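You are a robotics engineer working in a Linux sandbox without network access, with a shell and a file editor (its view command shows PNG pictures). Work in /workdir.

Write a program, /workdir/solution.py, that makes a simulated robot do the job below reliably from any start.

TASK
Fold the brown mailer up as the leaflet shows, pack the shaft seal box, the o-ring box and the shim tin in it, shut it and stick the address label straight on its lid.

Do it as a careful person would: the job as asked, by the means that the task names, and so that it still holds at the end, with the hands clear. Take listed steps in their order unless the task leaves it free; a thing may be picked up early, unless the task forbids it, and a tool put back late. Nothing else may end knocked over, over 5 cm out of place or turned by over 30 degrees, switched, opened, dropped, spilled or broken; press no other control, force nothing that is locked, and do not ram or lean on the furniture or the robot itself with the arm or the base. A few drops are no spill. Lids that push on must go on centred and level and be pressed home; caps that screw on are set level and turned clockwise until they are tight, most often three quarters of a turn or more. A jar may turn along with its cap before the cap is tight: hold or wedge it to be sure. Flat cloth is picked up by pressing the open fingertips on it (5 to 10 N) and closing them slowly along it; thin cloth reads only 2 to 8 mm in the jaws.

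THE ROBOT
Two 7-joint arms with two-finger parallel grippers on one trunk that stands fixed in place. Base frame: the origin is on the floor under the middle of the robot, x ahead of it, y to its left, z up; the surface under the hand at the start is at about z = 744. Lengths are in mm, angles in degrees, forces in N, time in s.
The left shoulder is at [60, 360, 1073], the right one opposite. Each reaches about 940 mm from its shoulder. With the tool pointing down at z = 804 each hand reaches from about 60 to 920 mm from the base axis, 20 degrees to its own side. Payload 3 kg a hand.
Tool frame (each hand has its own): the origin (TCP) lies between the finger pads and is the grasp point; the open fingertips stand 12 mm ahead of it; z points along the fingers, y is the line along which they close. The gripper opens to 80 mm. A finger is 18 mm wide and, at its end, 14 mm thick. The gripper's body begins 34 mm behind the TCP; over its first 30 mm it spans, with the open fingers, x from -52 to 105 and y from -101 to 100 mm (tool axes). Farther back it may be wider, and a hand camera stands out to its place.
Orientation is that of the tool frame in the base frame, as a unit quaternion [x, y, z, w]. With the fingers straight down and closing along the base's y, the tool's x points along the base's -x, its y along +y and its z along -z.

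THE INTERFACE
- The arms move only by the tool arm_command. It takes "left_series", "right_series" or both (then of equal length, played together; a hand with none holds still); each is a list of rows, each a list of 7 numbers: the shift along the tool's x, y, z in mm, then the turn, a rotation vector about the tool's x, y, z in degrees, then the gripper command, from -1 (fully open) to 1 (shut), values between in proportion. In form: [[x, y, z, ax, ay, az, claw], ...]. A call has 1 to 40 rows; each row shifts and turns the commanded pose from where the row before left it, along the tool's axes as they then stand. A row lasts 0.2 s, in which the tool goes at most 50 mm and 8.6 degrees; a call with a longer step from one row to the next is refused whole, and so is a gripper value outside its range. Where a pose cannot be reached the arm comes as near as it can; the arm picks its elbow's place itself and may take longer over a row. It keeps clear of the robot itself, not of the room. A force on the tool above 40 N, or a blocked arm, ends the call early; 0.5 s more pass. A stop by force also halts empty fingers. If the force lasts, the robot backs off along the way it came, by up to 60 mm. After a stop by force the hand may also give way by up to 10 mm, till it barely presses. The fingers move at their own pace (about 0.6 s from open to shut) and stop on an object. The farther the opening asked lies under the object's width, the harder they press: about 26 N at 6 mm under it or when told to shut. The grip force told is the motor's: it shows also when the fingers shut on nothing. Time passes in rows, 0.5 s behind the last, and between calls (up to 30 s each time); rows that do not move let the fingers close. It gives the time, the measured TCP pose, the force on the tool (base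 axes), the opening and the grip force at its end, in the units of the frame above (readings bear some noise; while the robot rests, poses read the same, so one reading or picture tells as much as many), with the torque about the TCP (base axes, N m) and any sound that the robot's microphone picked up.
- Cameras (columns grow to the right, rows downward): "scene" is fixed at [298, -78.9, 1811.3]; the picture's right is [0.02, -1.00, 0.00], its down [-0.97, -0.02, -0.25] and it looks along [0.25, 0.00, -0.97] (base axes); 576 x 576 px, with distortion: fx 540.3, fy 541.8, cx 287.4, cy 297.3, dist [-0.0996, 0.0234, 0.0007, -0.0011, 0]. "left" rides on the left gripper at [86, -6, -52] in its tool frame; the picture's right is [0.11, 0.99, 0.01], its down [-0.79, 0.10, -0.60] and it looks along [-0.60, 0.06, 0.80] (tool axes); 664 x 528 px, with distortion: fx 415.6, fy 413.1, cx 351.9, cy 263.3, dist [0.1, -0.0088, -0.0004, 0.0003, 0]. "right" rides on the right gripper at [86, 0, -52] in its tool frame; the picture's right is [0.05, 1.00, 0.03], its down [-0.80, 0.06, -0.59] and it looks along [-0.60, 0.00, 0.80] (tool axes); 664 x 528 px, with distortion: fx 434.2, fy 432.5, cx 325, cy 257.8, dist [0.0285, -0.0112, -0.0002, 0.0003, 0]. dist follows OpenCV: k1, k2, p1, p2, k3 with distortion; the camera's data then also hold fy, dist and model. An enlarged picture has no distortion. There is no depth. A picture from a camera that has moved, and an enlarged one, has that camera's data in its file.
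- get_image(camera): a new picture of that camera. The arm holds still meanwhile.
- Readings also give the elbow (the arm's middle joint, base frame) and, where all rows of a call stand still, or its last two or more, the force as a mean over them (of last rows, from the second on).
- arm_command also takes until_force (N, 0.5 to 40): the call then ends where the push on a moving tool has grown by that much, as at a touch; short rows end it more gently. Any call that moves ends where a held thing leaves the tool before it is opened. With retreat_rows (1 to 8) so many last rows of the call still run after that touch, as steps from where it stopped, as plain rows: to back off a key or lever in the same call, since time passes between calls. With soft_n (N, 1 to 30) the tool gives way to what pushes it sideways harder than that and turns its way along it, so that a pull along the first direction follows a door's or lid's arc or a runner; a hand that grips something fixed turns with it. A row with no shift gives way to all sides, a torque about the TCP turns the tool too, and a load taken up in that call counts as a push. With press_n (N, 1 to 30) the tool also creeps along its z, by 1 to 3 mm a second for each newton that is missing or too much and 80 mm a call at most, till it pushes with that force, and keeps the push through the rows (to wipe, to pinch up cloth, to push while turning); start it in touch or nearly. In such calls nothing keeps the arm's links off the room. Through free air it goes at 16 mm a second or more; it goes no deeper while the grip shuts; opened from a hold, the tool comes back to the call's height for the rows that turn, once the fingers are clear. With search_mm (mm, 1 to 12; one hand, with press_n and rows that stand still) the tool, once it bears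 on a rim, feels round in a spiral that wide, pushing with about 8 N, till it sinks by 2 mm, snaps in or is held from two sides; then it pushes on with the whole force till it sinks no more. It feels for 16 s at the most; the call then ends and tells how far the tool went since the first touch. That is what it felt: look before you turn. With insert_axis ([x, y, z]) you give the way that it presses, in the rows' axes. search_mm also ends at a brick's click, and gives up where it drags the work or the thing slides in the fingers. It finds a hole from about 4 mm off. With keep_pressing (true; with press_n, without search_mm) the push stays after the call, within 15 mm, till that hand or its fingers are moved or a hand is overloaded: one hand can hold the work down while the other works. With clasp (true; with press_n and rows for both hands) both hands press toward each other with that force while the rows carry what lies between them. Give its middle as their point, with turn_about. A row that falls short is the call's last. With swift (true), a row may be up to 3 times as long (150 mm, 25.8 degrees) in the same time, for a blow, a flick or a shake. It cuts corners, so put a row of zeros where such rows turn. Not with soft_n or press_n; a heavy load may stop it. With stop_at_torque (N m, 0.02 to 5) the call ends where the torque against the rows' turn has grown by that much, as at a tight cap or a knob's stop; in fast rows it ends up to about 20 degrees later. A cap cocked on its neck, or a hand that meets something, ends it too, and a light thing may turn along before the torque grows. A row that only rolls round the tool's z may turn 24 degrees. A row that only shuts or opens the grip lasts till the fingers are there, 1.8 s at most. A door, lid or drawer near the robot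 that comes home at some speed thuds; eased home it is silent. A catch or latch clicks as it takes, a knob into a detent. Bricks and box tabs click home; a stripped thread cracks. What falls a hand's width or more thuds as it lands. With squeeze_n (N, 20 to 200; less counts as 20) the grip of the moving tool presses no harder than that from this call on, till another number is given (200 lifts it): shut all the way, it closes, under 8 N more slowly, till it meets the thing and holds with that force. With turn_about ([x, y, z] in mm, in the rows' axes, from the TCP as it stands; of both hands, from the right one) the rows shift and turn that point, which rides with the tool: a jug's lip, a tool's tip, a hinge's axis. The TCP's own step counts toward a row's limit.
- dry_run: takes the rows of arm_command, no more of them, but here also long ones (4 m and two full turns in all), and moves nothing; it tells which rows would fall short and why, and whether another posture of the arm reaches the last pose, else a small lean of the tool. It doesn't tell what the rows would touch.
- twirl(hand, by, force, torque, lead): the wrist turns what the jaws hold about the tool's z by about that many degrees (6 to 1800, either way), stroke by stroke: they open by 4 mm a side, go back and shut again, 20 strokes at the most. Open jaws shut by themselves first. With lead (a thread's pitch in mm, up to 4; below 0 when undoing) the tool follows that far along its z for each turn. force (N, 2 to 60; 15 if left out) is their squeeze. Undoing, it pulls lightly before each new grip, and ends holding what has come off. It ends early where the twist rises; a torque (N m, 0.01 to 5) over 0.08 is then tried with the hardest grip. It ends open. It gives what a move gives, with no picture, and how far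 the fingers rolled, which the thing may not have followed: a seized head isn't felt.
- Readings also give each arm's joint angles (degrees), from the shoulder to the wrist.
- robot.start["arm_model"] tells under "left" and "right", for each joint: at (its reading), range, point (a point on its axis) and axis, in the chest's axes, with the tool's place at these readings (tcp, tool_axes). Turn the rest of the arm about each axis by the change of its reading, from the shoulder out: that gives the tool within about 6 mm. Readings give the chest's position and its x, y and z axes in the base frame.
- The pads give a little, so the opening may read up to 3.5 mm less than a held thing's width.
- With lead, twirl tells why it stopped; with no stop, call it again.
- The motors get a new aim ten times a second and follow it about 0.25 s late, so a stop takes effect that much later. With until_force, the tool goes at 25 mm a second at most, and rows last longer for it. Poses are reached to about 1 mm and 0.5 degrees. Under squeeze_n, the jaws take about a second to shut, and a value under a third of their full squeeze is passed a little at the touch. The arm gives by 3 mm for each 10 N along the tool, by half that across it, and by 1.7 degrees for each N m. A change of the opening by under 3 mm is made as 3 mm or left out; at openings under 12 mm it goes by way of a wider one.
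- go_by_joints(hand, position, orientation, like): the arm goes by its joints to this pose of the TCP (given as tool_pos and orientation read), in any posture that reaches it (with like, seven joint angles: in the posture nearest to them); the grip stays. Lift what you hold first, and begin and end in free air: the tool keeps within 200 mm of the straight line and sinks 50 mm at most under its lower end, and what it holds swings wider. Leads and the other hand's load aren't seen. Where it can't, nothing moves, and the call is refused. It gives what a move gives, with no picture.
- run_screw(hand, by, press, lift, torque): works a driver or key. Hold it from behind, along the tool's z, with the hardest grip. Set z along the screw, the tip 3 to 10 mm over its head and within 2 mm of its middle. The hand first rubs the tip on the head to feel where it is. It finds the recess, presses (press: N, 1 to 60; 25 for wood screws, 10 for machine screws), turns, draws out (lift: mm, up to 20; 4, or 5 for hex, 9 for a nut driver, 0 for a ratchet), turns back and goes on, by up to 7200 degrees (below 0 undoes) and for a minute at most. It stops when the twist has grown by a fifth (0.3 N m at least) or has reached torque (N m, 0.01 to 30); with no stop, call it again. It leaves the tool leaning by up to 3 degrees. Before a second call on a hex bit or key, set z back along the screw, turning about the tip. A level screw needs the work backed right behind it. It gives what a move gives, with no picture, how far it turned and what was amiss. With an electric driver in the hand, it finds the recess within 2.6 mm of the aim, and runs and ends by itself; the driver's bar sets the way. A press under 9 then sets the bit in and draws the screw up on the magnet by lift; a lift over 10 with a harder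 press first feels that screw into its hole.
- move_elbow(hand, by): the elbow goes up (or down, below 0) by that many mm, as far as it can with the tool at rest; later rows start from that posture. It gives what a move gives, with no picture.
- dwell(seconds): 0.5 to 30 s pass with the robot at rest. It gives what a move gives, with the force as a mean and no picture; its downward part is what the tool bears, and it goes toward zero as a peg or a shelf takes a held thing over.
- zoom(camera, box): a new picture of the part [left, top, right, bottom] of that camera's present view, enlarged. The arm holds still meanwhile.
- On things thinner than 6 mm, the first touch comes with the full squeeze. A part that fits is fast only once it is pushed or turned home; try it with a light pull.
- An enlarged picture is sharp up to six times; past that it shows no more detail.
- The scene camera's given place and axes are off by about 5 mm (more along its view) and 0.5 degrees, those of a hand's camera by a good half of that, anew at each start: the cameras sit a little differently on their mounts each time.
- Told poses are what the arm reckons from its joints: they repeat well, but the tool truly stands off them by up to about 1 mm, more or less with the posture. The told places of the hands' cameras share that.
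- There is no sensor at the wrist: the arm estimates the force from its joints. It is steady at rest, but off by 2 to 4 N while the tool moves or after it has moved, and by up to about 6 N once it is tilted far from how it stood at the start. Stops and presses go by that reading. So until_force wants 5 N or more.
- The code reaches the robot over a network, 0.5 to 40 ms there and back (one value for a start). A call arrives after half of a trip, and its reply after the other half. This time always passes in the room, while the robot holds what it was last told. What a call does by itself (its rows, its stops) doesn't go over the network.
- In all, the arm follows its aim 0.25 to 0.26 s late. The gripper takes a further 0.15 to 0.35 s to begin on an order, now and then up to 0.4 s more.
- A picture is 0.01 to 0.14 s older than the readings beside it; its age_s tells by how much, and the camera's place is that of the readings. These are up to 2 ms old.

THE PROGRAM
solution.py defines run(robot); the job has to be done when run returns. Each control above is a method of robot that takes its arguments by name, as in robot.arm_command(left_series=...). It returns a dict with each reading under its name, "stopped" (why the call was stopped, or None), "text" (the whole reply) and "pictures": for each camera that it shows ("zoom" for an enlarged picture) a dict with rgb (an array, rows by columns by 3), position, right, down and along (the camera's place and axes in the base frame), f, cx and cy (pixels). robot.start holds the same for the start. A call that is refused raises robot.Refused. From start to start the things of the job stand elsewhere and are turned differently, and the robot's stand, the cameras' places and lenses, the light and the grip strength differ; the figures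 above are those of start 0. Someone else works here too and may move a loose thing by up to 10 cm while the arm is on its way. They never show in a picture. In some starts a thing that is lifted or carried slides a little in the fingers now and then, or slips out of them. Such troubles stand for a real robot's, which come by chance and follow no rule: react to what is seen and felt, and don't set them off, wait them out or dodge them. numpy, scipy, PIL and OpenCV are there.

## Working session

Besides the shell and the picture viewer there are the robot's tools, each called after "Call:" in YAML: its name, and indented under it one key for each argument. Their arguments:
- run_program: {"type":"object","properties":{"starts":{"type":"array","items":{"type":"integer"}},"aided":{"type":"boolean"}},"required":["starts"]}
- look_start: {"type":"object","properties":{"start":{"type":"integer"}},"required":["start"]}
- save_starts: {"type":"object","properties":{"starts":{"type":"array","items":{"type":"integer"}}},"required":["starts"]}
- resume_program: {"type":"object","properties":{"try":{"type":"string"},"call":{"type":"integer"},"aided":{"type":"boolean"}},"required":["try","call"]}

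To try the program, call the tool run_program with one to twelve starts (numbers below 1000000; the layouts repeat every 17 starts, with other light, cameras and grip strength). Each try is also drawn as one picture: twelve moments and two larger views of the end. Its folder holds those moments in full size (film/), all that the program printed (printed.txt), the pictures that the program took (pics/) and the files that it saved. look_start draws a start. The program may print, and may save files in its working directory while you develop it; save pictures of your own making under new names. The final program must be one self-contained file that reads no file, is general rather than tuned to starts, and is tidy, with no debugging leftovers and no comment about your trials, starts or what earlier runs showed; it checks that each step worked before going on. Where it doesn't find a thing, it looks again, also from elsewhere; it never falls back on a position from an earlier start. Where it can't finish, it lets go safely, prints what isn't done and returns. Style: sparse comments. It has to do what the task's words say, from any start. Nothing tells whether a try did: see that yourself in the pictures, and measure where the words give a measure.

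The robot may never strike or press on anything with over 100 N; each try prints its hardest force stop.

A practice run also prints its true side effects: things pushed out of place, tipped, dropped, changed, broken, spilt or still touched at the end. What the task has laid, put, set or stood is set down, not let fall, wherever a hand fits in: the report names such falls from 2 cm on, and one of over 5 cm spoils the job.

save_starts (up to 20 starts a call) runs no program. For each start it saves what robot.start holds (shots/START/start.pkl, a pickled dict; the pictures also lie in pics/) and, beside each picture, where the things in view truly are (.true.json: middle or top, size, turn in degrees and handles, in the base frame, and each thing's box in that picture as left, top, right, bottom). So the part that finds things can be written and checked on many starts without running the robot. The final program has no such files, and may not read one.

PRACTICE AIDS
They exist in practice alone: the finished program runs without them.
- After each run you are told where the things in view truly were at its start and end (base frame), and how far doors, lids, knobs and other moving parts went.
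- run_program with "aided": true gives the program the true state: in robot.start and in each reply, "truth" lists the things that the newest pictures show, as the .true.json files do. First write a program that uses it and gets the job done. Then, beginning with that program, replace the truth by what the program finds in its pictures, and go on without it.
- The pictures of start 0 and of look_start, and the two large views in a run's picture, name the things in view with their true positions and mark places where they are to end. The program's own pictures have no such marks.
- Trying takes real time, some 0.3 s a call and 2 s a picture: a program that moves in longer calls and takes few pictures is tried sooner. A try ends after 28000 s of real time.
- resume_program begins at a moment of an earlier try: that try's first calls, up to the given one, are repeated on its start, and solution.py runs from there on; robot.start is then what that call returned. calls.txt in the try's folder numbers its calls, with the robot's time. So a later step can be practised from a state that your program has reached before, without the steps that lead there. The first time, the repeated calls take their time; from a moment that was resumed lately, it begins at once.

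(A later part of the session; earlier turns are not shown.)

```bash
cd /workdir && cat dev/f1.py dev/f2.py dev/f3.py
```

```text
def arc(f,a,b,step=8):
    return [f(x) for x in np.linspace(a,b,1+max(1,int(np.ceil(abs(b-a)/step))))[1:]]
def side(M,s):
    return lambda T: M@np.diag([s,1,1,1.])@T@np.diag([1,s,1,1.])
def crease_back(A,s=1):
    w,h=('right','left')[::s]
    M=true_frame(A.r); S=side(M,s)
    H=S(hand((5,-45,1.5),(-1,0),(-18,0),(9,0,12)))
    n=unit((0.34,0.94,0)); dz=0
    def back(a,d,p=3,m=0):
        q=np.array([0,59,0])+rot([1,0,0],a)@(np.array([100,223.3-59,0])+d*n)
        return S(hand(q+[0,0,dz],(n[1],-n[0]),p*n[:2],(0,-40,12-m)))
    A.move(**{h:up(H,20),w:up(back(0,7),30)},gap=80)
    A.go(h,up(H,4)); A.go(h,up(H,-7),mm=5)
    dz=feel(A,w,up(back(0,7),-1))-1+0.4
    g=lambda a:back(a,np.interp(a,[0,8,18,34],[-2,-4,-4,-6]))
    A.go(w,[back(0,7),back(0,-2)]+arc(g,0,14,2),mm=4); tell(A,'lift',M)
    for a in (19,24,29,34):
        A.go(w,arc(g,a-5,a,2),mm=6); tell(A,'lift',M)
    A.go(w,arc(lambda a:back(a,np.interp(a,[14,34],[2,-6])),34,14,4)+[back(14,10)],mm=10); tell(A,'rest',M)
    A.go(w,[back(3.6,8,10,8),back(3.6,-1.5,10,8)],mm=5); tell(A,'in',M)
    f=lambda a:back(a,np.interp(a,[3.6,12,25,40],[-1.5,-3.5,-2,0]),np.interp(a,[3.6,20,70],[10,14,5]),8)
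    A.go(w,arc(f,3.6,20,3),mm=8); tell(A,'20',M)
    A.go(w,arc(f,20,70,5),rest=3); tell(A,'top',M)
    A.go(w,arc(f,70,30,5)+[back(26,15),up(back(26,15),60)]); tell(A,'off',M)
    A.go(h,up(H,25))
def front_wall(A):
    M=true_frame(A.r)
    H=lambda p:hand((-5,98,1.5),(-1,0),(-18,p),(9,54,12))
    def scoop(y,z,p,X=55):
        return M@hand((X,y,z),(1,0),(0,-p),(0,40,12))
    def sc(a):
        r=np.interp(a,[20,45],[56,49])
        return scoop(-59-r*np.cos(np.radians(a)),r*np.sin(np.radians(a)),np.interp(a,[40,80],[28,10]))
    A.move(left=up(M@H(8),45),right=[M@hand((190,20,150),(1,0)),scoop(-135,70,28)])
    A.go('left',up(M@H(8),-4),mm=7,rest=1); tell(A,'press',M)
    A.go('right',[scoop(-135,9,28),scoop(-115,9,28)],mm=15)
    A.go('right',sc(20),mm=5)
    A.go('left',up(M@H(-0.5),-7),deg=1.5,rest=1); tell(A,'flat',M)
    A.go('right',arc(sc,20,72),rest=1); tell(A,'up',M)
    M=true_frame(A.r)
    def grip(a, r=48, X=55, out=0):
        a=np.radians(a); d=np.array([0,-np.cos(a),np.sin(a)])
        return M@pose(np.array([X,-59,0])+r*d, axes(-d,(1,0,0))@rot([0,1,0],-out))
    A.go('right',grip(68,out=10)@pose([0,-38.5,0])); tell(A,'along',M)
    for g in (60,40,20,0):
        A.go('right',grip(68,out=10)@pose([0,-max(0,g/2-1.5),0]),gap=g)
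    A.go('right',A.aim['right'],rest=2); tell(A,'pinch',M); Q(A)
    A.go('left',[up(M@H(0),100),M@hand((-230,0,150),(-1,0))]); tell(A,'free',M)
    A.go('right',arc(lambda a:grip(a,out=np.interp(a,[68,90],[10,0])),68,128), rest=2); tell(A,'over',M); Q(A)
    A.r=A.robot.dwell(seconds=6)
    A.go('right',arc(grip,128,76)); tell(A,'back',M)
    A.go('right',grip(76),gap=40,rest=3); A.go('right',grip(76,120)); tell(A,'done',M)
def flat(A):
    M=true_frame(A.r); M[2,3]=A.z0; return M
def back_wall(A):
    M=flat(A)
    H=hand((-15,-10,1.5),(0,-1),(0,0))
    def back(a,d=None):
        yaw=np.interp(a,[20,80],[20,0]); n=rot([0,0,1],-yaw)@[0,1,0]; o=np.array([n[1],-n[0],0])
        d=-np.interp(a,[20,60],[4.5,13]) if d is None else d
        q=np.array([0,59,0])+rot([1,0,0],a)@(np.array([106,221-59+d,-1.5]))
        return M@hand(q,o[:2],np.interp(a,[20,90],[12,0])*n[:2]+np.interp(a,[20,80],[4,15])*o[:2],(0,-40,12))
    A.move(left=up(M@H,110),right=[M@hand((160,0,170),(1,0)),up(back(25,25),50)],gap=80)
    A.go('left',up(M@H,15)); A.go('left',up(M@H,-7),mm=5); tell(A,'press',M)
    M=flat(A)
    A.go('right',back(1.8,8)); A.go('right',back(1.8),mm=5); tell(A,'under',M)
    a0=1.8
    for a in (30,60,95):
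        A.go('right',arc(back,a0,a,6),rest=1); tell(A,'a%d'%a,M); a0=a
    Q(A)
    A.go('right',arc(back,95,42,6)+[back(42,12),up(back(42,12),60)]); tell(A,'off',M)
def back_over(A):
    M=flat(A)
    H=hand((-190,0,1.5),(-1,0))
    def at(a,r,off=0): return np.array([0,59,0])+rot([1,0,0],a)@np.array([45,r,-off])
    def push(a,r=218): return M@hand(at(a,r),(1,0),(10,np.interp(a,[90,148],[0,32])),(0,-40,12))
    def root(a,r=56,off=1.5,p=25): return M@hand(at(a,r,off),(1,0),(5,p),(0,14,12))
    A.go('left',[up(A.aim['left'],110),up(M@H,100),up(M@H,15)]); A.go('left',up(M@H,-7),mm=5); tell(A,'press',M)
    A.go('right',[up(push(34,240),80),push(34,240),push(31,232),push(32)]); tell(A,'under',M)
    A.go('right',arc(push,32,148,5),rest=1); tell(A,'a140',M)
    A.go('right',root(143,140,p=32),mm=15); A.go('right',A.aim['right'],gap=0); tell(A,'shut',M)
    A.go('right',[root(133,64,3,30),root(133)],mm=15,rest=1); tell(A,'root',M)
    a0=133
    for a in (140,145,150,155):
        A.go('right',arc(root,a0,a,4),rest=1); tell(A,'a%d'%a,M); a0=a
    A.r=A.robot.dwell(seconds=8); tell(A,'held',M)
    A.go('right',arc(root,a0,133,5)+[root(133,64,3,30),root(130,140,p=32),root(125,215,p=32)],mm=15); tell(A,'out',M)
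    A.go('right',arc(lambda a:root(a,215,p=np.interp(a,[80,125],[10,32])),125,80)); tell(A,'off',M)
    A.go('right',[up(A.aim['right'],60)]); A.go('left',up(M@H,100)); tell(A,'off',M)
def wall_frame(t,a):
    """x along the crease, y up the wall, z its inner normal"""
    u=np.array([0,t*np.cos(np.radians(a)),np.sin(np.radians(a))]); n=np.array([0,-t*u[2],t*u[1]])
    return np.array([0,59.*t,0]),u,n
def ear_pose(t,a,e,r=40,h=36,off=0):
    o,u,n=wall_frame(t,a); X=np.array([1.,0,0]); c,s=np.cos(np.radians(e)),np.sin(np.radians(e))
    d=c*X+s*n; m=s*X-c*n
    if t<0: R=hand((0,0,0),(0,-1),(5,-np.interp(e,[0,90],[90-a,0])))[:3,:3]
    else:
        yaw=np.radians(np.interp(e,[0,75,150],[0,90,100])); cam=np.array([np.cos(yaw),-np.sin(yaw)])
        R=hand((0,0,0),cam,np.interp(e,[0,50,100,150],[25,20,24,28])*cam+[np.interp(e,[0,40,90,150],[0,8,10,13]),0])[:3,:3]
    p=o+89.7*X+r*d+h*u+m*(1.5+off+9*abs(m@R[:,0])+7*abs(m@R[:,1]))
    return pose(p-R@[0,47,12],R)
def wall_grip(X,a=87,r=49,out=20):
    o,u,n=wall_frame(-1,a)
    return pose(o+[X,0,0]+r*u,axes(-u,(np.sign(X),0,0))@rot([0,1,0],-out))

def take_front(A,s,X=-60,F=75):
    h=('left','right')[s<0]; M=flat(A); S=side(M,s)
    A.go(h,[up(A.aim[h],max(0,A.z0+150-A.aim[h][2,3])),S(hand((-150,-90,160),(-1,0))),S(wall_grip(X,F,110))],gap=40)
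    A.go(h,S(wall_grip(X,F))); A.go(h,A.aim[h],gap=0,rest=2)
    return M
def hold_front(A,s,M,X=-60,F=75,to=87):
    h=('left','right')[s<0]; S=side(M,s)
    A.go(h,arc(lambda a:S(wall_grip(X,a)),F,to)+[up(S(wall_grip(X,to)),-4)],mm=5,rest=1); tell(A,'held',M)
def leave_front(A,s,M,X=-60,F=75,to=87):
    h=('left','right')[s<0]; S=side(M,s)
    A.go(h,arc(lambda a:S(wall_grip(X,a)),to,F+1)); A.go(h,A.aim[h],gap=40,rest=1); A.go(h,[S(wall_grip(X,F,110)),S(hand((-200,-90,160),(-1,-1)))]); tell(A,'free',M)
def carry(A,s,M,G):
    h=('left','right')[s<0]; T=G@inv(M)@A.aim[h]
    A.go(h,[up(A.aim[h],3),up(T,3),T],mm=12,deg=3)
def ear(A,s,M,t,a):
    w=('right','left')[s<0]; S=side(M,s)
    f=lambda e,**k:S(ear_pose(t,a,e,**k))
    o=lambda d,z:pose(M[:3,0]*s*d+[0,0,z])
    A.go(w,[o(30,100)@f(0,off=32),o(20,0)@f(0,off=32),f(0,off=28)],gap=80)
    A.go(w,arc(f,0,153,10),mm=12,rest=12)
    A.go(w,arc(f,150,75,12)+[o(20,0)@f(75),o(50,80)@f(75)]); tell(A,'off',M)
def side_up(A,s,M,X=-60,foot=-226,F=87):
    w,h=('right','left')[::s]; S=side(M,s); G=wall_grip(X,F)
    def sc(x,z,lean): return S(hand((x,-10,z),(0,-1),(lean,-np.interp(z,[10,80],[0,12])),(0,-40,12)))
    def f(a):
        r=np.interp(a,[8,45,90],[121,114,110])
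        return sc(93+r*np.cos(np.radians(a)),r*np.sin(np.radians(a)),np.interp(a,[20,90],[25,15]))
    tilt=pose([foot,0,0],rot([0,1,0],-np.degrees(38/(226-foot))))@pose([-foot,0,0])
    A.move(**{h:S(tilt@G),w:sc(245,110,25)},gap={h:0,w:80}); tell(A,'lifted',M)
    A.go(w,[sc(245,10,25),sc(216,10,25)],mm=25); tell(A,'under',M)
    A.go(h,up(S(G),-4),mm=6,rest=1); tell(A,'down',M); a0=5
    for a in (30,60,90,100):
        A.go(w,arc(f,a0,a),rest=1); tell(A,'a%d'%a,M); a0=a
    Q(A)
    A.go(w,A.aim[w],rest=12)
    A.go(w,arc(f,100,40)+[up(f(40),70)]); tell(A,'off',M)
def roll(A,s,M):
    w,h=('right','left')[::s]; S=side(M,s)
    def tip(p,n,lean):
        R=hand((0,0,0),(0,-1),(lean,-16))[:3,:3]
        return S(pose(p+n*(1.5+7*abs(n@R[:,1]))-R@[0,37,12],R))
    def f(a):
        c,sn=np.cos(np.radians(a)),np.sin(np.radians(a))
        return tip(np.array([93+112*c,-10,112*sn]),np.array([sn,0,-c]),10)
    def g(p):
        c,sn=np.cos(np.radians(p)),np.sin(np.radians(p)); r=np.interp(p,[0,90,180],[42,44,40])
        o=np.array([93-6.6*np.sin(np.radians(p/2)),-10,63.2+6.6*np.cos(np.radians(p/2))])
        return tip(o+r*np.array([-sn,0,c]),np.array([c,0,sn]),np.interp(p,[30,130],[10,0]))
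    A.go(w,[pose(M[:3,0]*s*15+[0,0,70])@f(40),pose(M[:3,0]*s*15)@f(40)],gap=60); tell(A,'behind',M)
    A.go(w,arc(f,40,90),rest=1); tell(A,'up',M); a0=0
    for a in (90,150):
        A.go(w,arc(g,a0,a,10),rest=1); tell(A,'p%d'%a,M); a0=a
    T=lambda gp,z=23.5,x=84.9:S(hand((x+gp/2,-20,z),(0,-1),(0,-4)))
    A.go(w,[T(60,x=68),T(60,x=78)],mm=5,deg=5); tell(A,'x',M)
    for gp in (44,28):
        A.go(w,T(gp,x=78),gap=gp); tell(A,'near',M)
    for k in range(3):
        A.go(w,T(10),gap=0,rest=4); tell(A,'pinch',M)
        A.go(w,T(10,15),mm=4,rest=2); tell(A,'press',M)
        A.go(w,T(14,15),gap=15,rest=4); tell(A,'loose',M)
        if A.r.get('heard'): break
    A.go(w,T(12,28)); A.go(w,T(12,28),gap=40); A.go(w,T(12,120)); tell(A,'open',M)
def lid_frame(a,B=88):
    """origin on the lid hinge, y along the lid, z its inner normal"""
    return pose([0,59,0],rot([1,0,0],B))@pose([0,63,0],rot([1,0,0],a))
def lid_back(A,s,M,to=-35):
    w=('right','left')[s<0]; S=side(M,s)
    f=lambda a:S(hand((lid_frame(a)@[55,145,1.5,1])[:3],(0,-1),(5,0),(-9,0,12)))
    A.go(w,[up(f(22),50),f(22)],gap=20)
    A.go(w,arc(f,22,to),rest=8); tell(A,'lidback',M)
    A.go(w,arc(f,to,5)+[S(hand((200,-20,210)))]); tell(A,'off',M)

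def tuck_frame(a,t,B=88): return lid_frame(a,B)@pose([0,114.4,0],rot([1,0,0],t))
def tuck_grip(a,t,r=44,B=88):
    T=tuck_frame(a,t,B)
    return pose((T@[45,r,0,1])[:3],axes(-T[:3,1],(1,0,0)))
def bend_tuck(A,s,M,a0=-12,first=True):
    w=('right','left')[s<0]; S=side(M,s); g=lambda *a,**k:S(tuck_grip(*a,**k))
    f=lambda a:g(a,np.interp(a,[-115,-70,a0],[142,92,0]),B=np.interp(a,[a0-20,a0],[86,88]))
    if first:
        A.go(w,[S(hand((160,0,290),(1,0))),g(a0,0,90)],gap=40); relax(A,w)
        A.go(w,g(a0,0)); A.go(w,A.aim[w],gap=0,rest=2); tell(A,'pinch',M); Q(A)
        A.go(w,arc(f,a0,-110))
    A.go(w,f(-115),rest=35); tell(A,'held',M); Q(A)
    A.go(w,arc(f,-115,-65)); A.go(w,A.aim[w],gap=50,rest=1); tell(A,'open',M)
    A.go(w,A.aim[w]@pose([0,0,-60])); tell(A,'off',M)
def wing_pose(a,e,off=0,L=62):
    F=lid_frame(a); c,sn=np.cos(np.radians(e)),np.sin(np.radians(e))
    R=hand((0,0,0),(0,-1),(np.interp(e,[70,160],[40,15]),-14))[:3,:3]
    k=np.interp(e,[50,80],[1,0]); r=41+12*k; m=1.5+off
    p=(F@[82.3+r*c+m*sn,L,r*sn-m*c,1])[:3]+k*14*(R@unit([0,-12,42]))
    return pose(p-R@[0,14,12],R)
def wing(A,s,M,a,to=160,hold=30):
    w=('right','left')[s<0]; S=side(M,s); f=lambda e:S(wing_pose(a+np.interp(e,[0,20,90,160],[0,5,0,-8]),e))
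    o=lambda d,z:pose(M[:3,0]*s*d+[0,0,z])
    A.go(w,[o(40,110)@f(0)],gap=0); relax(A,w); A.go(w,[o(18,0)@f(0)]); A.go(w,f(0),mm=8); e0=0
    for e in (30,70,120,to):
        A.go(w,arc(f,e0,e,10),rest=1); tell(A,'e%d'%e,M); e0=e
    Q(A); A.go(w,A.aim[w],rest=hold); tell(A,'held',M)
    A.go(w,arc(f,to,80,12)+[o(25,0)@f(80),o(60,60)@f(80)]); tell(A,'off',M)
def side_grip(z=40): return hand((-89.7,-33,z),(0,-1),(0,-20))
def take_side(A,s):
    h=('left','right')[s<0]; M=flat(A); S=side(M,s); G=S(side_grip())
    A.go(h,[up(A.aim[h],max(0,A.z0+190-A.aim[h][2,3])),G@pose([0,0,-140])],gap=40); relax(A,h)
    A.go(h,G); A.go(h,G,gap=0,rest=2); A.go(h,up(G,-4),rest=1); tell(A,'side',M)
    return M
def leave_side(A,s,M):
    h=('left','right')[s<0]; S=side(M,s); G=S(side_grip())
    A.go(h,G); A.go(h,G,gap=30,rest=1); A.go(h,[G@pose([0,0,-45]),S(hand((-220,-90,130),(0,-1),(0,-10)))])
def lid_push(a,L=105,p=0,X=40,gap=80,off=0):
    return hand((lid_frame(a)@[X,L,-1.5-off,1])[:3],(1,0),(0,p),(0,-gap/2,12))
def pack(A):
    h='left'
    for name,X,Y in (('o-ring box',29,6),('shaft seal box',-26,28),('shim tin',-27,-23)):
        t=TH[name]; M=flat(A); top=t['foot_top_z'][1]
        n={'o-ring box':180,'shaft seal box':90,'shim tin':1}[name]; yaw=(t['yaw']+n/2)%n-n/2
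        G=hand((*t['centre'][:2],top-9),-rot([0,0,1],yaw)[:2,0])
        A.go(h,[up(A.aim[h],max(0,A.z0+230-A.aim[h][2,3])),up(G,200),up(G,20)],gap=80); A.go(h,G,mm=10); A.go(h,G,gap=0,rest=5,squeeze_n=20); tell(A,'grip',M)
        P=M@hand((X,Y,22),(0,-1)); g=A.r[h+'_grip_width']
        A.go(h,[up(G,200),up(P,190),up(P,15)],mm=35); A.go(h,P,mm=6,rest=1); tell(A,'in',M)
        A.go(h,P,gap=g+8,rest=3,squeeze_n=200); A.go(h,up(P,190)); tell(A,'out',M)
def raise_lid(A,s,M,a0):
    w=('right','left')[s<0]; S=side(M,s)
    f=lambda a,off=0:S(lid_push(a,106,np.interp(a,[-70,-25,10],[30,10,-10]),off=off+np.interp(a,[-70,0],[4,0])))
    o=lambda d,z:pose(M[:3,1]*d+[0,0,z])
    A.go(w,[up(A.aim[w],60),o(20,110)@f(a0)],gap=80); relax(A,w); A.go(w,o(20,-2)@f(a0)); A.go(w,f(a0),mm=8); Q(A)
    for a in (-45,-20,6):
        A.go(w,arc(f,a0,a,5),rest=1); tell(A,'a%d'%a,M); a0=a
def on_lid(a,L,p,gap=80,X=0):
    return hand((lid_frame(a,91)@[X,L,-1.5,1])[:3],(1,0),(0,p),(0,-gap/2,12))
def straddle(a,t,X=40,L=80,d=31):
    c=(tuck_frame(a,t,91)@[0,d,-1.5,1]-lid_frame(a,91)@[0,L,-1.5,1])[:3]
    gap=np.linalg.norm(c); p=np.degrees(np.arctan2(c[2],-c[1]))
    return on_lid(a,L,p,gap,X),gap,p
def shut(A,s,M,t0=78,X=25):
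    w=('right','left')[s<0]; S=side(M,s); L=80; a=0
    T,g,p=straddle(a,t0,X)
    A.go(w,[S(on_lid(a,100,10,X=X)),S(on_lid(a,L,p,X=X))]); tell(A,'down',M); Q(A)
    for t in (t0,95,112,130):
        T,g,p=straddle(a,t,X); A.go(w,S(T),gap=g,mm=5,rest=1); tell(A,'t%d'%t,M)
    leave_side(A,1,M); tell(A,'left',M); a0=0
    for a in (10,20,30,40,50):
        A.go(w,arc(lambda a:S(straddle(a,130,X)[0]),a0,a,3),rest=1); tell(A,'a%d'%a,M); a0=a
    T,g,p=straddle(50,115,X); A.go(w,S(T),gap=g,mm=5,rest=1)
    for a in (58,63,68):
        A.go(w,arc(lambda a:S(straddle(a,115,X)[0]),a0,a,3),rest=1); tell(A,'a%d'%a,M); a0=a
    T,g,p=straddle(68,115,X); Q(A); print(g,p)
    A.go(w,S(on_lid(68,L,p+10,g+15,X)),gap=g+15,mm=4,rest=1); p+=10; g+=15
    tell(A,'open',M)
    f=lambda a:S(on_lid(a,L,np.interp(a,[68,74,90],[p,0,3]),g,X)); a0=68
    for a in (80,86,90,93):
        A.go(w,arc(f,a0,a,3),rest=1); tell(A,'a%d'%a,M); a0=a
    A.go(w,A.aim[w],rest=30)
    A.go(w,up(A.aim[w],40),mm=8); tell(A,'off',M); A.go(w,up(A.aim[w],100),rest=30); tell(A,'off',M)
```

```bash
cd /workdir && cat dev/model.py dev/e14_label.py dev/e15_label.py dev/e13.py dev/b.sh dev/last.sh dev/mont.py
```

```text
import sys, pickle, numpy as np, cv2
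sys.path.insert(0,'/workdir/dev')
from lib0 import *
from scipy.spatial import ConvexHull
def sym(half): return half+[(-x,y) for x,y in half[::-1]]
def panels():
    P={'base':(None,None,None,sym([(93,-59),(93,59)])),
       'front':('base',(0,-59),(0,-1),sym([(4,-111.3),(9.5,-116),(11,-121.5),(90,-121.5),(90,-59)])),
       'back':('base',(0,59),(0,1),sym([(90,59),(90,122)])),
       'lid':('back',(0,122),(0,1),sym([(82.3,122),(82.3,236.4)])),
       'tuck':('lid',(0,236.4),(0,1),sym([(77,236.4),(77,271),(75.3,279),(70.6,286.2),(63.4,291),(55,292.6)]))}
    ear=[(89.7,62),(140,62),(143.7,66),(143.7,104),(119,117.5),(89.7,119.5)]
    for s,n in ((1,'R'),(-1,'L')):
        f=lambda pts,t=1:[(s*x,t*y) for x,y in pts]
        P['fear'+n]=('front',(s*89.7,0),(s,0),f(ear,-1)); P['bear'+n]=('back',(s*89.7,0),(s,0),f(ear))
        P['wing'+n]=('lid',(s*82.3,0),(s,0),f([(82.3,124.5),(90,125.6),(100,130),(109,136.5),(118,146),(126,156.5),(135.3,172),(135.3,210.5),(82.3,229.7)]))
        P['outer'+n]=('base',(s*93,0),(s,0),f([(93,-59),(99,-60.3),(156.2,-60.3),(156.2,60.3),(99,60.3),(93,59)]))
        P['top'+n]=('outer'+n,(s*156.2,0),(s,0),f([(156.2,-56.4),(162.8,-56),(162.8,56),(156.2,56.4)]))
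        P['inner'+n]=('top'+n,(s*162.8,0),(s,0),f([(162.8,-56),(222.8,-53),(222.8,53),(162.8,56)]))
    return P
PANELS=panels()
def frames(ang):
    T={}
    for n,(par,p,d,_) in PANELS.items():
        if par is None: T[n]=np.eye(4); continue
        R=rot(np.cross([*d,0],[0,0,1]),ang.get(n,0)); q=np.array([*p,0.])
        T[n]=T[par]@pose(q-R@q,R)
    return T
def samples(poly,e=2.5,g=6):
    poly=np.array(poly,float); out=[]
    for a,b in zip(poly,np.roll(poly,-1,0)):
        n=max(1,int(np.linalg.norm(b-a)/e)); out+=list(a+(b-a)*np.arange(n)[:,None]/n)
    lo,hi=poly.min(0),poly.max(0)
    for x in np.arange(lo[0]+g/2,hi[0],g):
        for y in np.arange(lo[1]+g/2,hi[1],g):
            if cv2.pointPolygonTest(poly.astype(np.float32),(float(x),float(y)),False)>0: out.append((x,y))
    out=np.array(out); return np.c_[out,np.zeros(len(out)),np.ones(len(out))]
SAMP={n:samples(v[3]) for n,v in PANELS.items()}
class Part:
    def __init__(s,pts):
        s.v=np.array(pts,float); h=ConvexHull(s.v); s.eq=np.unique(np.round(h.equations,5),axis=0); s.tri=h.simplices; s.n=h.equations[:,:3]
        dirs=np.array([unit((a,b,c)) for a in (-1,0,1) for b in (-1,0,1) for c in (-1,0,1) if (a,b,c)!=(0,0,0)])
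        s.eq=np.vstack([s.eq,np.c_[dirs,-(s.v@dirs.T).max(0)]]).astype(np.float32)
        E={tuple(sorted((t[i],t[(i+1)%3]))) for t in s.tri for i in range(3)}
        s.pts=np.vstack([np.linspace(s.v[a],s.v[b],2+int(np.linalg.norm(s.v[a]-s.v[b])/10)) for a,b in E]); s.pts=np.c_[s.pts,np.ones(len(s.pts))]
        s.c=s.v.mean(0); s.rad=np.linalg.norm(s.v-s.c,axis=1).max()
    def sdf(s,P): return (P@s.eq.T).max(1)
def box(x,y,z): return [(a,b,c) for a in x for b in y for c in z]
FING=Part(box((-9,9),(0,14),(12,))+box((-10.5,10.5),(0,26),(-30,-36)))
cyl=lambda r,z0,z1,c=(0,0):[(c[0]+r*np.cos(a),c[1]+r*np.sin(a),z) for a in np.arange(10)*np.pi/5 for z in (z0,z1)]
BODY={'body':Part(box((-20,20),(-101,101),(-34,))+box((-27,27),(-103,103),(-75,))+box((-31,31),(-90,90),(-100,))),
      'bbox':Part(box((-52,-28),(-18,18),(-44,-84))),
      'cam':Part([(x,y,z) for x,z in ((74,-58),(104,-40),(92,-85),(120,-66)) for y in (-20,20)]),
      'brk':Part(box((28,),(-5,5),(-92,-104))+box((95,),(-5,5),(-62,-74))),
      'l7':Part(cyl(45,-100,-165))}
def parts(T,gap):
    out={k:(T,p) for k,p in BODY.items()}
    out['f+']=(T@pose([0,gap/2,0]),FING); out['f-']=(T@pose([0,-gap/2,0],rot([0,0,1],180)),FING)
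    return out
def clear(T,gap,ang,lim=15):
    F=frames(ang); out=[]
    for k,(Tp,p) in parts(T,gap).items():
        Ti=inv(Tp)
        for n in PANELS:
            Q=SAMP[n]@(Ti@F[n]).T; d=p.sdf(Q); i=d.argmin()
            if d[i]-1.5<lim: out.append((round(float(d[i]-1.5),1),k,n))
        z=(p.v@Tp[2,:3]+Tp[2,3]).min()+1.5
        if z<lim: out.append((round(float(z),1),k,'table'))
    return sorted(out)
def brief(c,n=5): return ' '.join('%s/%s=%.0f'%(k,p,d) for d,k,p in c[:n])
S14=pickle.load(open('/workdir/shots/14/start.pkl','rb'))
class Chain:
    def __init__(s,h):
        m=S14['arm_model'][h]; s.at=np.array(m['at']); s.lim=np.array(m['range']); s.p=np.array(m['point'])+[0,0,1073.1]; s.a=np.array([unit(a) for a in m['axis']])
        s.T=pose(np.array(m['tcp'])+[0,0,1073.1],np.array(m['tool_axes']).T); s.h=h
    def fk(s,q):
        T=np.eye(4); P=[];A=[]
        Rs=Rot.from_rotvec(s.a*np.radians(q-s.at)[:,None]).as_matrix()
        for i in range(7):
            P.append(T[:3,:3]@s.p[i]+T[:3,3]); A.append(T[:3,:3]@s.a[i]); T=T@pose(s.p[i]-Rs[i]@s.p[i],Rs[i])
        return T@s.T,np.array(P),np.array(A)
    def ik(s,G,q0=None,pull=0.1,n=80):
        nom=np.array([25,10,10,120,0,60,0.]); q=nom.copy() if q0 is None else np.array(q0,float)
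        w=np.array([.3,.3,1,.3,.5,.3,.1])
        for it in range(n):
            T,P,A=s.fk(q); e=np.r_[(G[:3,3]-T[:3,3])/300,Rot.from_matrix(G[:3,:3]@T[:3,:3].T).as_rotvec()]
            J=np.vstack([np.cross(A,T[:3,3]-P).T/300,A.T]); Ji=J.T@np.linalg.inv(J@J.T+1e-3*np.eye(6))
            g=np.radians(w*(nom-q)+4*(np.maximum(0,s.lim[:,0]+25-q)-np.maximum(0,q-s.lim[:,1]+25)))
            dq=np.degrees(Ji@e+(np.eye(7)-Ji@J)@g*(pull if it<n-8 else 0)); q=np.clip(q+dq*min(1,20/np.abs(dq).max()),s.lim[:,0],s.lim[:,1])
        return q,np.linalg.norm(e)*300
    def balls(s,q):
        T,P,A=s.fk(q); z=T[:3,2]; j7=T[:3,3]-207*z; fa=unit(np.sign(A[4]@(P[4]-P[3]))*A[4])
        segs=[(P[1],P[2],68),(P[2],P[3],68),(P[3],P[4]-384*fa,68),(P[4]-384*fa,P[4],62),(P[4]-30*A[5],P[4]+30*A[5],62),(j7-35*z,j7+45*z,50)]
        return np.vstack([np.c_[np.linspace(a,b,6),np.full(6,r)] for a,b,r in segs])
CH={h:Chain(h) for h in HANDS}
def pair(TL,gL,TR,gR,M=None):
    a,b=parts(TL,gL),parts(TR,gR); best=(1e9,)
    for k,(Ta,pa) in a.items():
        for n,(Tb,pb) in b.items():
            D=inv(Tb)@Ta; d=min(pb.sdf(pa.pts@D.T).min(),pa.sdf(pb.pts@inv(D).T).min())
            best=min(best,(float(d),k,n))
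    s='hands %s/%s=%.0f'%(best[1],best[2],best[0])
    if M is not None:
        (ql,el),(qr,er)=CH['left'].ik(M@TL),CH['right'].ik(M@TR)
        A,B=CH['left'].balls(ql),CH['right'].balls(qr)
        d=(np.linalg.norm(A[:,None,:3]-B[None,:,:3],axis=2)-A[:,None,3]-B[None,:,3]).min()
        for balls,ps in ((A,b),(B,a)):
            for Tp,p in ps.values(): d=min(d,(p.sdf(np.c_[balls[:,:3],np.ones(len(balls))]@inv(M@Tp).T)-balls[:,3]).min())
        s+=' arms=%.0f qL%s%s qR%s%s'%(d,ql.round().astype(int),'!%.0f'%el if el>1 else '',qr.round().astype(int),'!%.0f'%er if er>1 else '')
    return s
def draw(ang,hands,views=((0,-90),(0,-10),(-80,-15)),size=380,span=560,c=(30,20,70)):
    F=frames(ang); tris=[]
    for T,g in hands:
        for k,(Tp,p) in parts(T,g).items():
            V=p.v@Tp[:3,:3].T+Tp[:3,3]; tris+=[(V[t],(90,90,90) if k in('cam','bbox','brk') else (235,235,235)) for t in p.tri]
    for n,v in PANELS.items():
        V=np.array(v[3]); tris.append(((np.c_[V,0*V[:,0],1+0*V[:,0]]@F[n].T)[:,:3],(80,160,210)))
    ims=[]; U,W=np.meshgrid(np.arange(size),np.arange(size))
    for az,el in views:
        R=rot([0,0,1],-az)@rot([1,0,0],el); r,f,u=R.T; im=np.full((size,size,3),150,np.uint8); zb=np.full((size,size),1e9); k=size/span
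        for V,col in tris:
            Q=np.c_[(V-c)@r*k+size/2,-(V-c)@u*k+size/2,(V-c)@f*k]; n=np.cross(Q,np.roll(Q,-1,0)).sum(0)
            if abs(n[2])<1e-3*np.linalg.norm(n)+1e-9: continue
            m=np.zeros((size,size),np.uint8); cv2.fillPoly(m,[np.round(Q[:,:2]).astype(np.int32)],1)
            if len(V)>3: cv2.polylines(m,[np.round(Q[:,:2]).astype(np.int32)],True,2)
            z=np.clip((n@Q[0]-n[0]*U-n[1]*W)/n[2],Q[:,2].min(),Q[:,2].max()); ok=(m>0)&(z<zb); zb[ok]=z[ok]
            im[ok]=np.array(col)*(0.55+0.45*abs(unit(n)@unit([.3,.5,1]))); im[ok&(m==2)]=0
        ims.append(im)
    return np.hstack(ims)
def hand(p,cam=(0,-1),lean=(0,0),c=(0,0,12)):
    R=axes((0,0,-1),(*cam,0)); a=np.hypot(*lean)
    if a: R=rot([-lean[1],lean[0],0],a)@R
    return pose(np.array(p,float)-R@c,R)
M0=pose([480,0,745],rot([0,0,1],-90))
def armgap(ql,qr):
    ql,qr=np.array(ql,float),np.array(qr,float)
    A,B=CH['left'].balls(ql),CH['right'].balls(qr); a,b=parts(CH['left'].fk(ql)[0],80),parts(CH['right'].fk(qr)[0],80)
    D=(np.linalg.norm(A[:,None,:3]-B[None,:,:3],axis=2)-A[:,None,3]-B[None,:,3]); i,j=np.unravel_index(D.argmin(),D.shape); out=[(round(D.min()),i//6,j//6)]
    for balls,ps in ((A,b),(B,a)):
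        for k,(Tp,p) in ps.items():
            d=(p.sdf(np.c_[balls[:,:3],np.ones(len(balls))]@inv(Tp).T)-balls[:,3]); out.append((round(d.min()),k,d.argmin()//6))
    return sorted(out,key=lambda x:x[0])[:2]

def lab(A,tag,F):
    t=things(A.r).get('address label'); h='right'
    print(tag,'t%.0f'%A.r['time'],(inv(F)@A.at(h)@[0,0,12,1])[:3],F[:3,:3].T@A.force(h),A.r[h+'_grip_width'],t and ((inv(F)@[*t['centre'],1])[:3],{k:v for k,v in t.items() if k not in('name','centre','box')}))
def run(robot):
    A = Arms(robot); A.z0=745.8
    L=pose([618,-300,819.3],rot([0,0,1],-106)); M=pose([499,48,A.z0],rot([0,0,1],-91))
    h='right'
    G=lambda y,z,p=-52:L@hand((0,y,z),(1,0),(0,p))
    A.go(h,[up(A.aim[h],60),G(-28,7)@pose([0,0,-80])],gap=46); relax(A,h)
    A.go(h,G(-28,7),mm=15); lab(A,'at',L)
    for g,y,z in ((12,-28,7),(12,-23,14),(0,-23,14)): A.go(h,G(y,z),gap=g,mm=4,rest=3); lab(A,'shut',L)
    A.go(h,G(-29+.29*90,.71*90),mm=5,rest=1); lab(A,'off',L)
    A.go(h,[G(0,130),M@hand((20,-7,170),(1,0),(0,-52))],mm=25)
    A.go('left',[M@hand((-220,0,200),(-1,0)),M@hand((-70,0,90),(-1,0),(-30,0))]); lab(A,'over',M)
    P=lambda l:M@hand((20,-27+.29*l,64.5+.71*l),(1,0),(0,-52))
    A.go(h,up(P(71),6),mm=20)
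    for l in (68,45,21):
        A.go(h,P(l),mm=4,rest=1); lab(A,'l%d'%l,M); robot.get_image(camera='left')
    T=P(21)@pose([0,5,0])
    T=P(21)@pose([0,5*np.sign(P(21)[2,1]),0])
    A.go(h,T,gap=12,rest=3); lab(A,'open',M); robot.get_image(camera='left')
    for d in (8,16,30):
        A.go(h,pose(-d*M[:3,1])@T,mm=3,rest=1); lab(A,'d%d'%d,M); robot.get_image(camera='left')
    A.go(h,up(A.aim[h],60)); robot.get_image(camera='left')

def lab(A,tag,F):
    t=things(A.r).get('address label'); h='right'
    print(tag,'t%.0f'%A.r['time'],(inv(F)@A.at(h)@[0,0,12,1])[:3],F[:3,:3].T@A.force(h),A.r[h+'_grip_width'],t and ((inv(F)@[*t['centre'],1])[:3],{k:v for k,v in t.items() if k not in('name','centre','box')}))
def run(robot):
    A = Arms(robot); A.z0=745.8
    L=pose([618,-300,819.3],rot([0,0,1],-106)); M=pose([499,48,A.z0],rot([0,0,1],-91))
    h='right'
    G=lambda y,z,p=-52:L@hand((0,y,z),(1,0),(0,p))
    P=lambda l:M@hand((20,-33+.29*l,64.5+.71*l),(1,0),(0,-52))
    H=M@hand((16,24,63.5),(-1,1),(-30,25),(9,0,12))
    A.go('left',[up(A.aim['left'],50),H@pose([0,0,-150])],gap=0); relax(A,'left')
    A.go(h,up(P(71),6),mm=20)
    for l in (68,21):
        A.go(h,P(l),mm=4,rest=1); lab(A,'l%d'%l,M)
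    A.go('left',up(H,12),mm=25); A.go('left',up(H,-4),mm=4,rest=2); tell(A,'pin',M)
    T=P(21)@pose([0,5*np.sign(P(21)[2,1]),0])
    A.go(h,T,gap=12,rest=3); lab(A,'open',M); robot.get_image(camera=h)
    for d in (3,6,10,16,30):
        A.go(h,pose(-d*M[:3,1])@T,mm=3,rest=1); lab(A,'d%d'%d,M); robot.get_image(camera=h)
    A.go(h,[pose(-d*M[:3,1])@A.aim[h],M@hand((120,-60,130),(1,0),(10,-30))]); robot.get_image(camera=h); tell(A,'pin',M); lab(A,'away',M)
    for y in (10,-5,-20,-34):
        H=M@hand((20,y,63.5),(-1,1),(-10,10),(9,0,12))
        A.go('left',[up(A.aim['left'],14),up(H,10)],mm=15); A.go('left',up(H,-4),mm=4,rest=2); lab(A,'y%d'%y,M)
    A.go('left',M@hand((20,-30,130),(0,1),(0,0))); robot.get_image(camera='left'); tell(A,'end',M); lab(A,'end',M)

def run(robot):
    import pickle
    A = Arms(robot); out={'start':robot.start,'pics':[]}; TH=dict(things(A.r))
    def keep(tag,r,c):
        TH.update(things(r)); out['pics'].append((tag,r['pictures'][c],{k:v for k,v in {**A.r,**r}.items() if k not in('pictures','truth')})); print(tag,sorted(r.keys()) if len(out['pics'])<3 else '')
    P={h:hand((200,760*s,1070),(-0.34,0.94*s)) for h,s in (('left',1),('right',-1))}
    W={h:hand((480,480*s,1070),(-0.8,0.6*s)) for h,s in (('left',1),('right',-1))}
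    A.move(**{h:[W[h],P[h]] for h in HANDS}); Q(A)
    keep('scene',robot.get_image(camera='scene'),'scene'); sc=out['pics'][0][1]
    m=TH['brown mailer']; M=pose(m['centre'],rot([0,0,1],m['yaw'])); c=(M@[0,60,0,1])[:3]
    for q,r in ((c,270),((560,330,744),270),((600,-280,744),270)):
        uv=project(sc,np.array(q)+[(r*np.cos(a),r*np.sin(a),0) for a in np.arange(0,6.3,.4)]); n=sc['rgb'].shape[1]
        w=min(np.ptp(uv,axis=0).max(),n); lo=np.clip((uv.min(0)+uv.max(0)-w)/2,0,n-w)
        keep('scene',robot.zoom(camera='scene',box=[int(v) for v in (*lo,*(lo+w))]),'zoom')
    for h,s in (('left',1),('right',-1)):
        A.go(h,W[h])
        for cam,lean,d in (((-1,0),-20,380),((0,s),20,450),((0,s),-10,260),((0.9,0.44*s),-15,340)):
            A.go(h,hand(c,cam,lean*np.array(cam),(86-.5*d,0,-52+.866*d)),rest=1); Q(A)
            keep(h,robot.get_image(camera=h),h)
        H=hand(M[:3,3]+[0,0,1.5],(0,s)); A.go(h,[up(H,150),up(H,12)],gap=0)
        A.go(h,up(H,-10),mm=2,until_force=6); print('touch',(A.at(h)@[0,0,12,1])[2],A.force(h),M[2,3],A.r['text'][-300:])
        A.go(h,up(H,6)); A.go(h,up(H,-3),mm=3,rest=3); print('touch',(A.at(h)@[0,0,12,1])[2],A.force(h))
        out['touch'+h]=(A.at(h)@[0,0,12,1])[2]
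        A.go(h,[up(H,200),W[h],P[h]] if s>0 else up(H,20),gap=80)
    out['truth']=TH
    pickle.dump(out,open('out.pkl','wb'))
#!/bin/bash
cd /workdir; cat dev/lib0.py dev/dbg.py dev/lib1.py dev/f?.py dev/e13.py > solution.py; python3 -m py_compile solution.py
#!/bin/bash
cd /workdir; n=$(ls runs | tail -1 | cut -c1-3); for d in runs/${n}_*; do echo $d; cat $d/log.txt; done
import cv2, numpy as np, glob, sys
# usage: mont.py out cols width pattern...
out, cols, w = sys.argv[1], int(sys.argv[2]), int(sys.argv[3])
fs=[]
for p in sys.argv[4:]: fs+=sorted(glob.glob(p))
ims=[]
for f in fs:
    im=cv2.imread(f); s=w/im.shape[1]
    im=cv2.resize(im,(w,int(im.shape[0]*s)),interpolation=cv2.INTER_AREA if s<1 else cv2.INTER_CUBIC)
    cv2.putText(im,f.split('/')[-1][:-4],(4,16),0,0.55,(0,0,255),2)
    ims.append(im)
h=max(i.shape[0] for i in ims)
ims=[np.vstack([i,np.zeros((h-i.shape[0],w,3),np.uint8)]) for i in ims]
while len(ims)%cols: ims.append(np.zeros_like(ims[0]))
cv2.imwrite(out,np.vstack([np.hstack(ims[r:r+cols]) for r in range(0,len(ims),cols)]))
print(len(fs))
```

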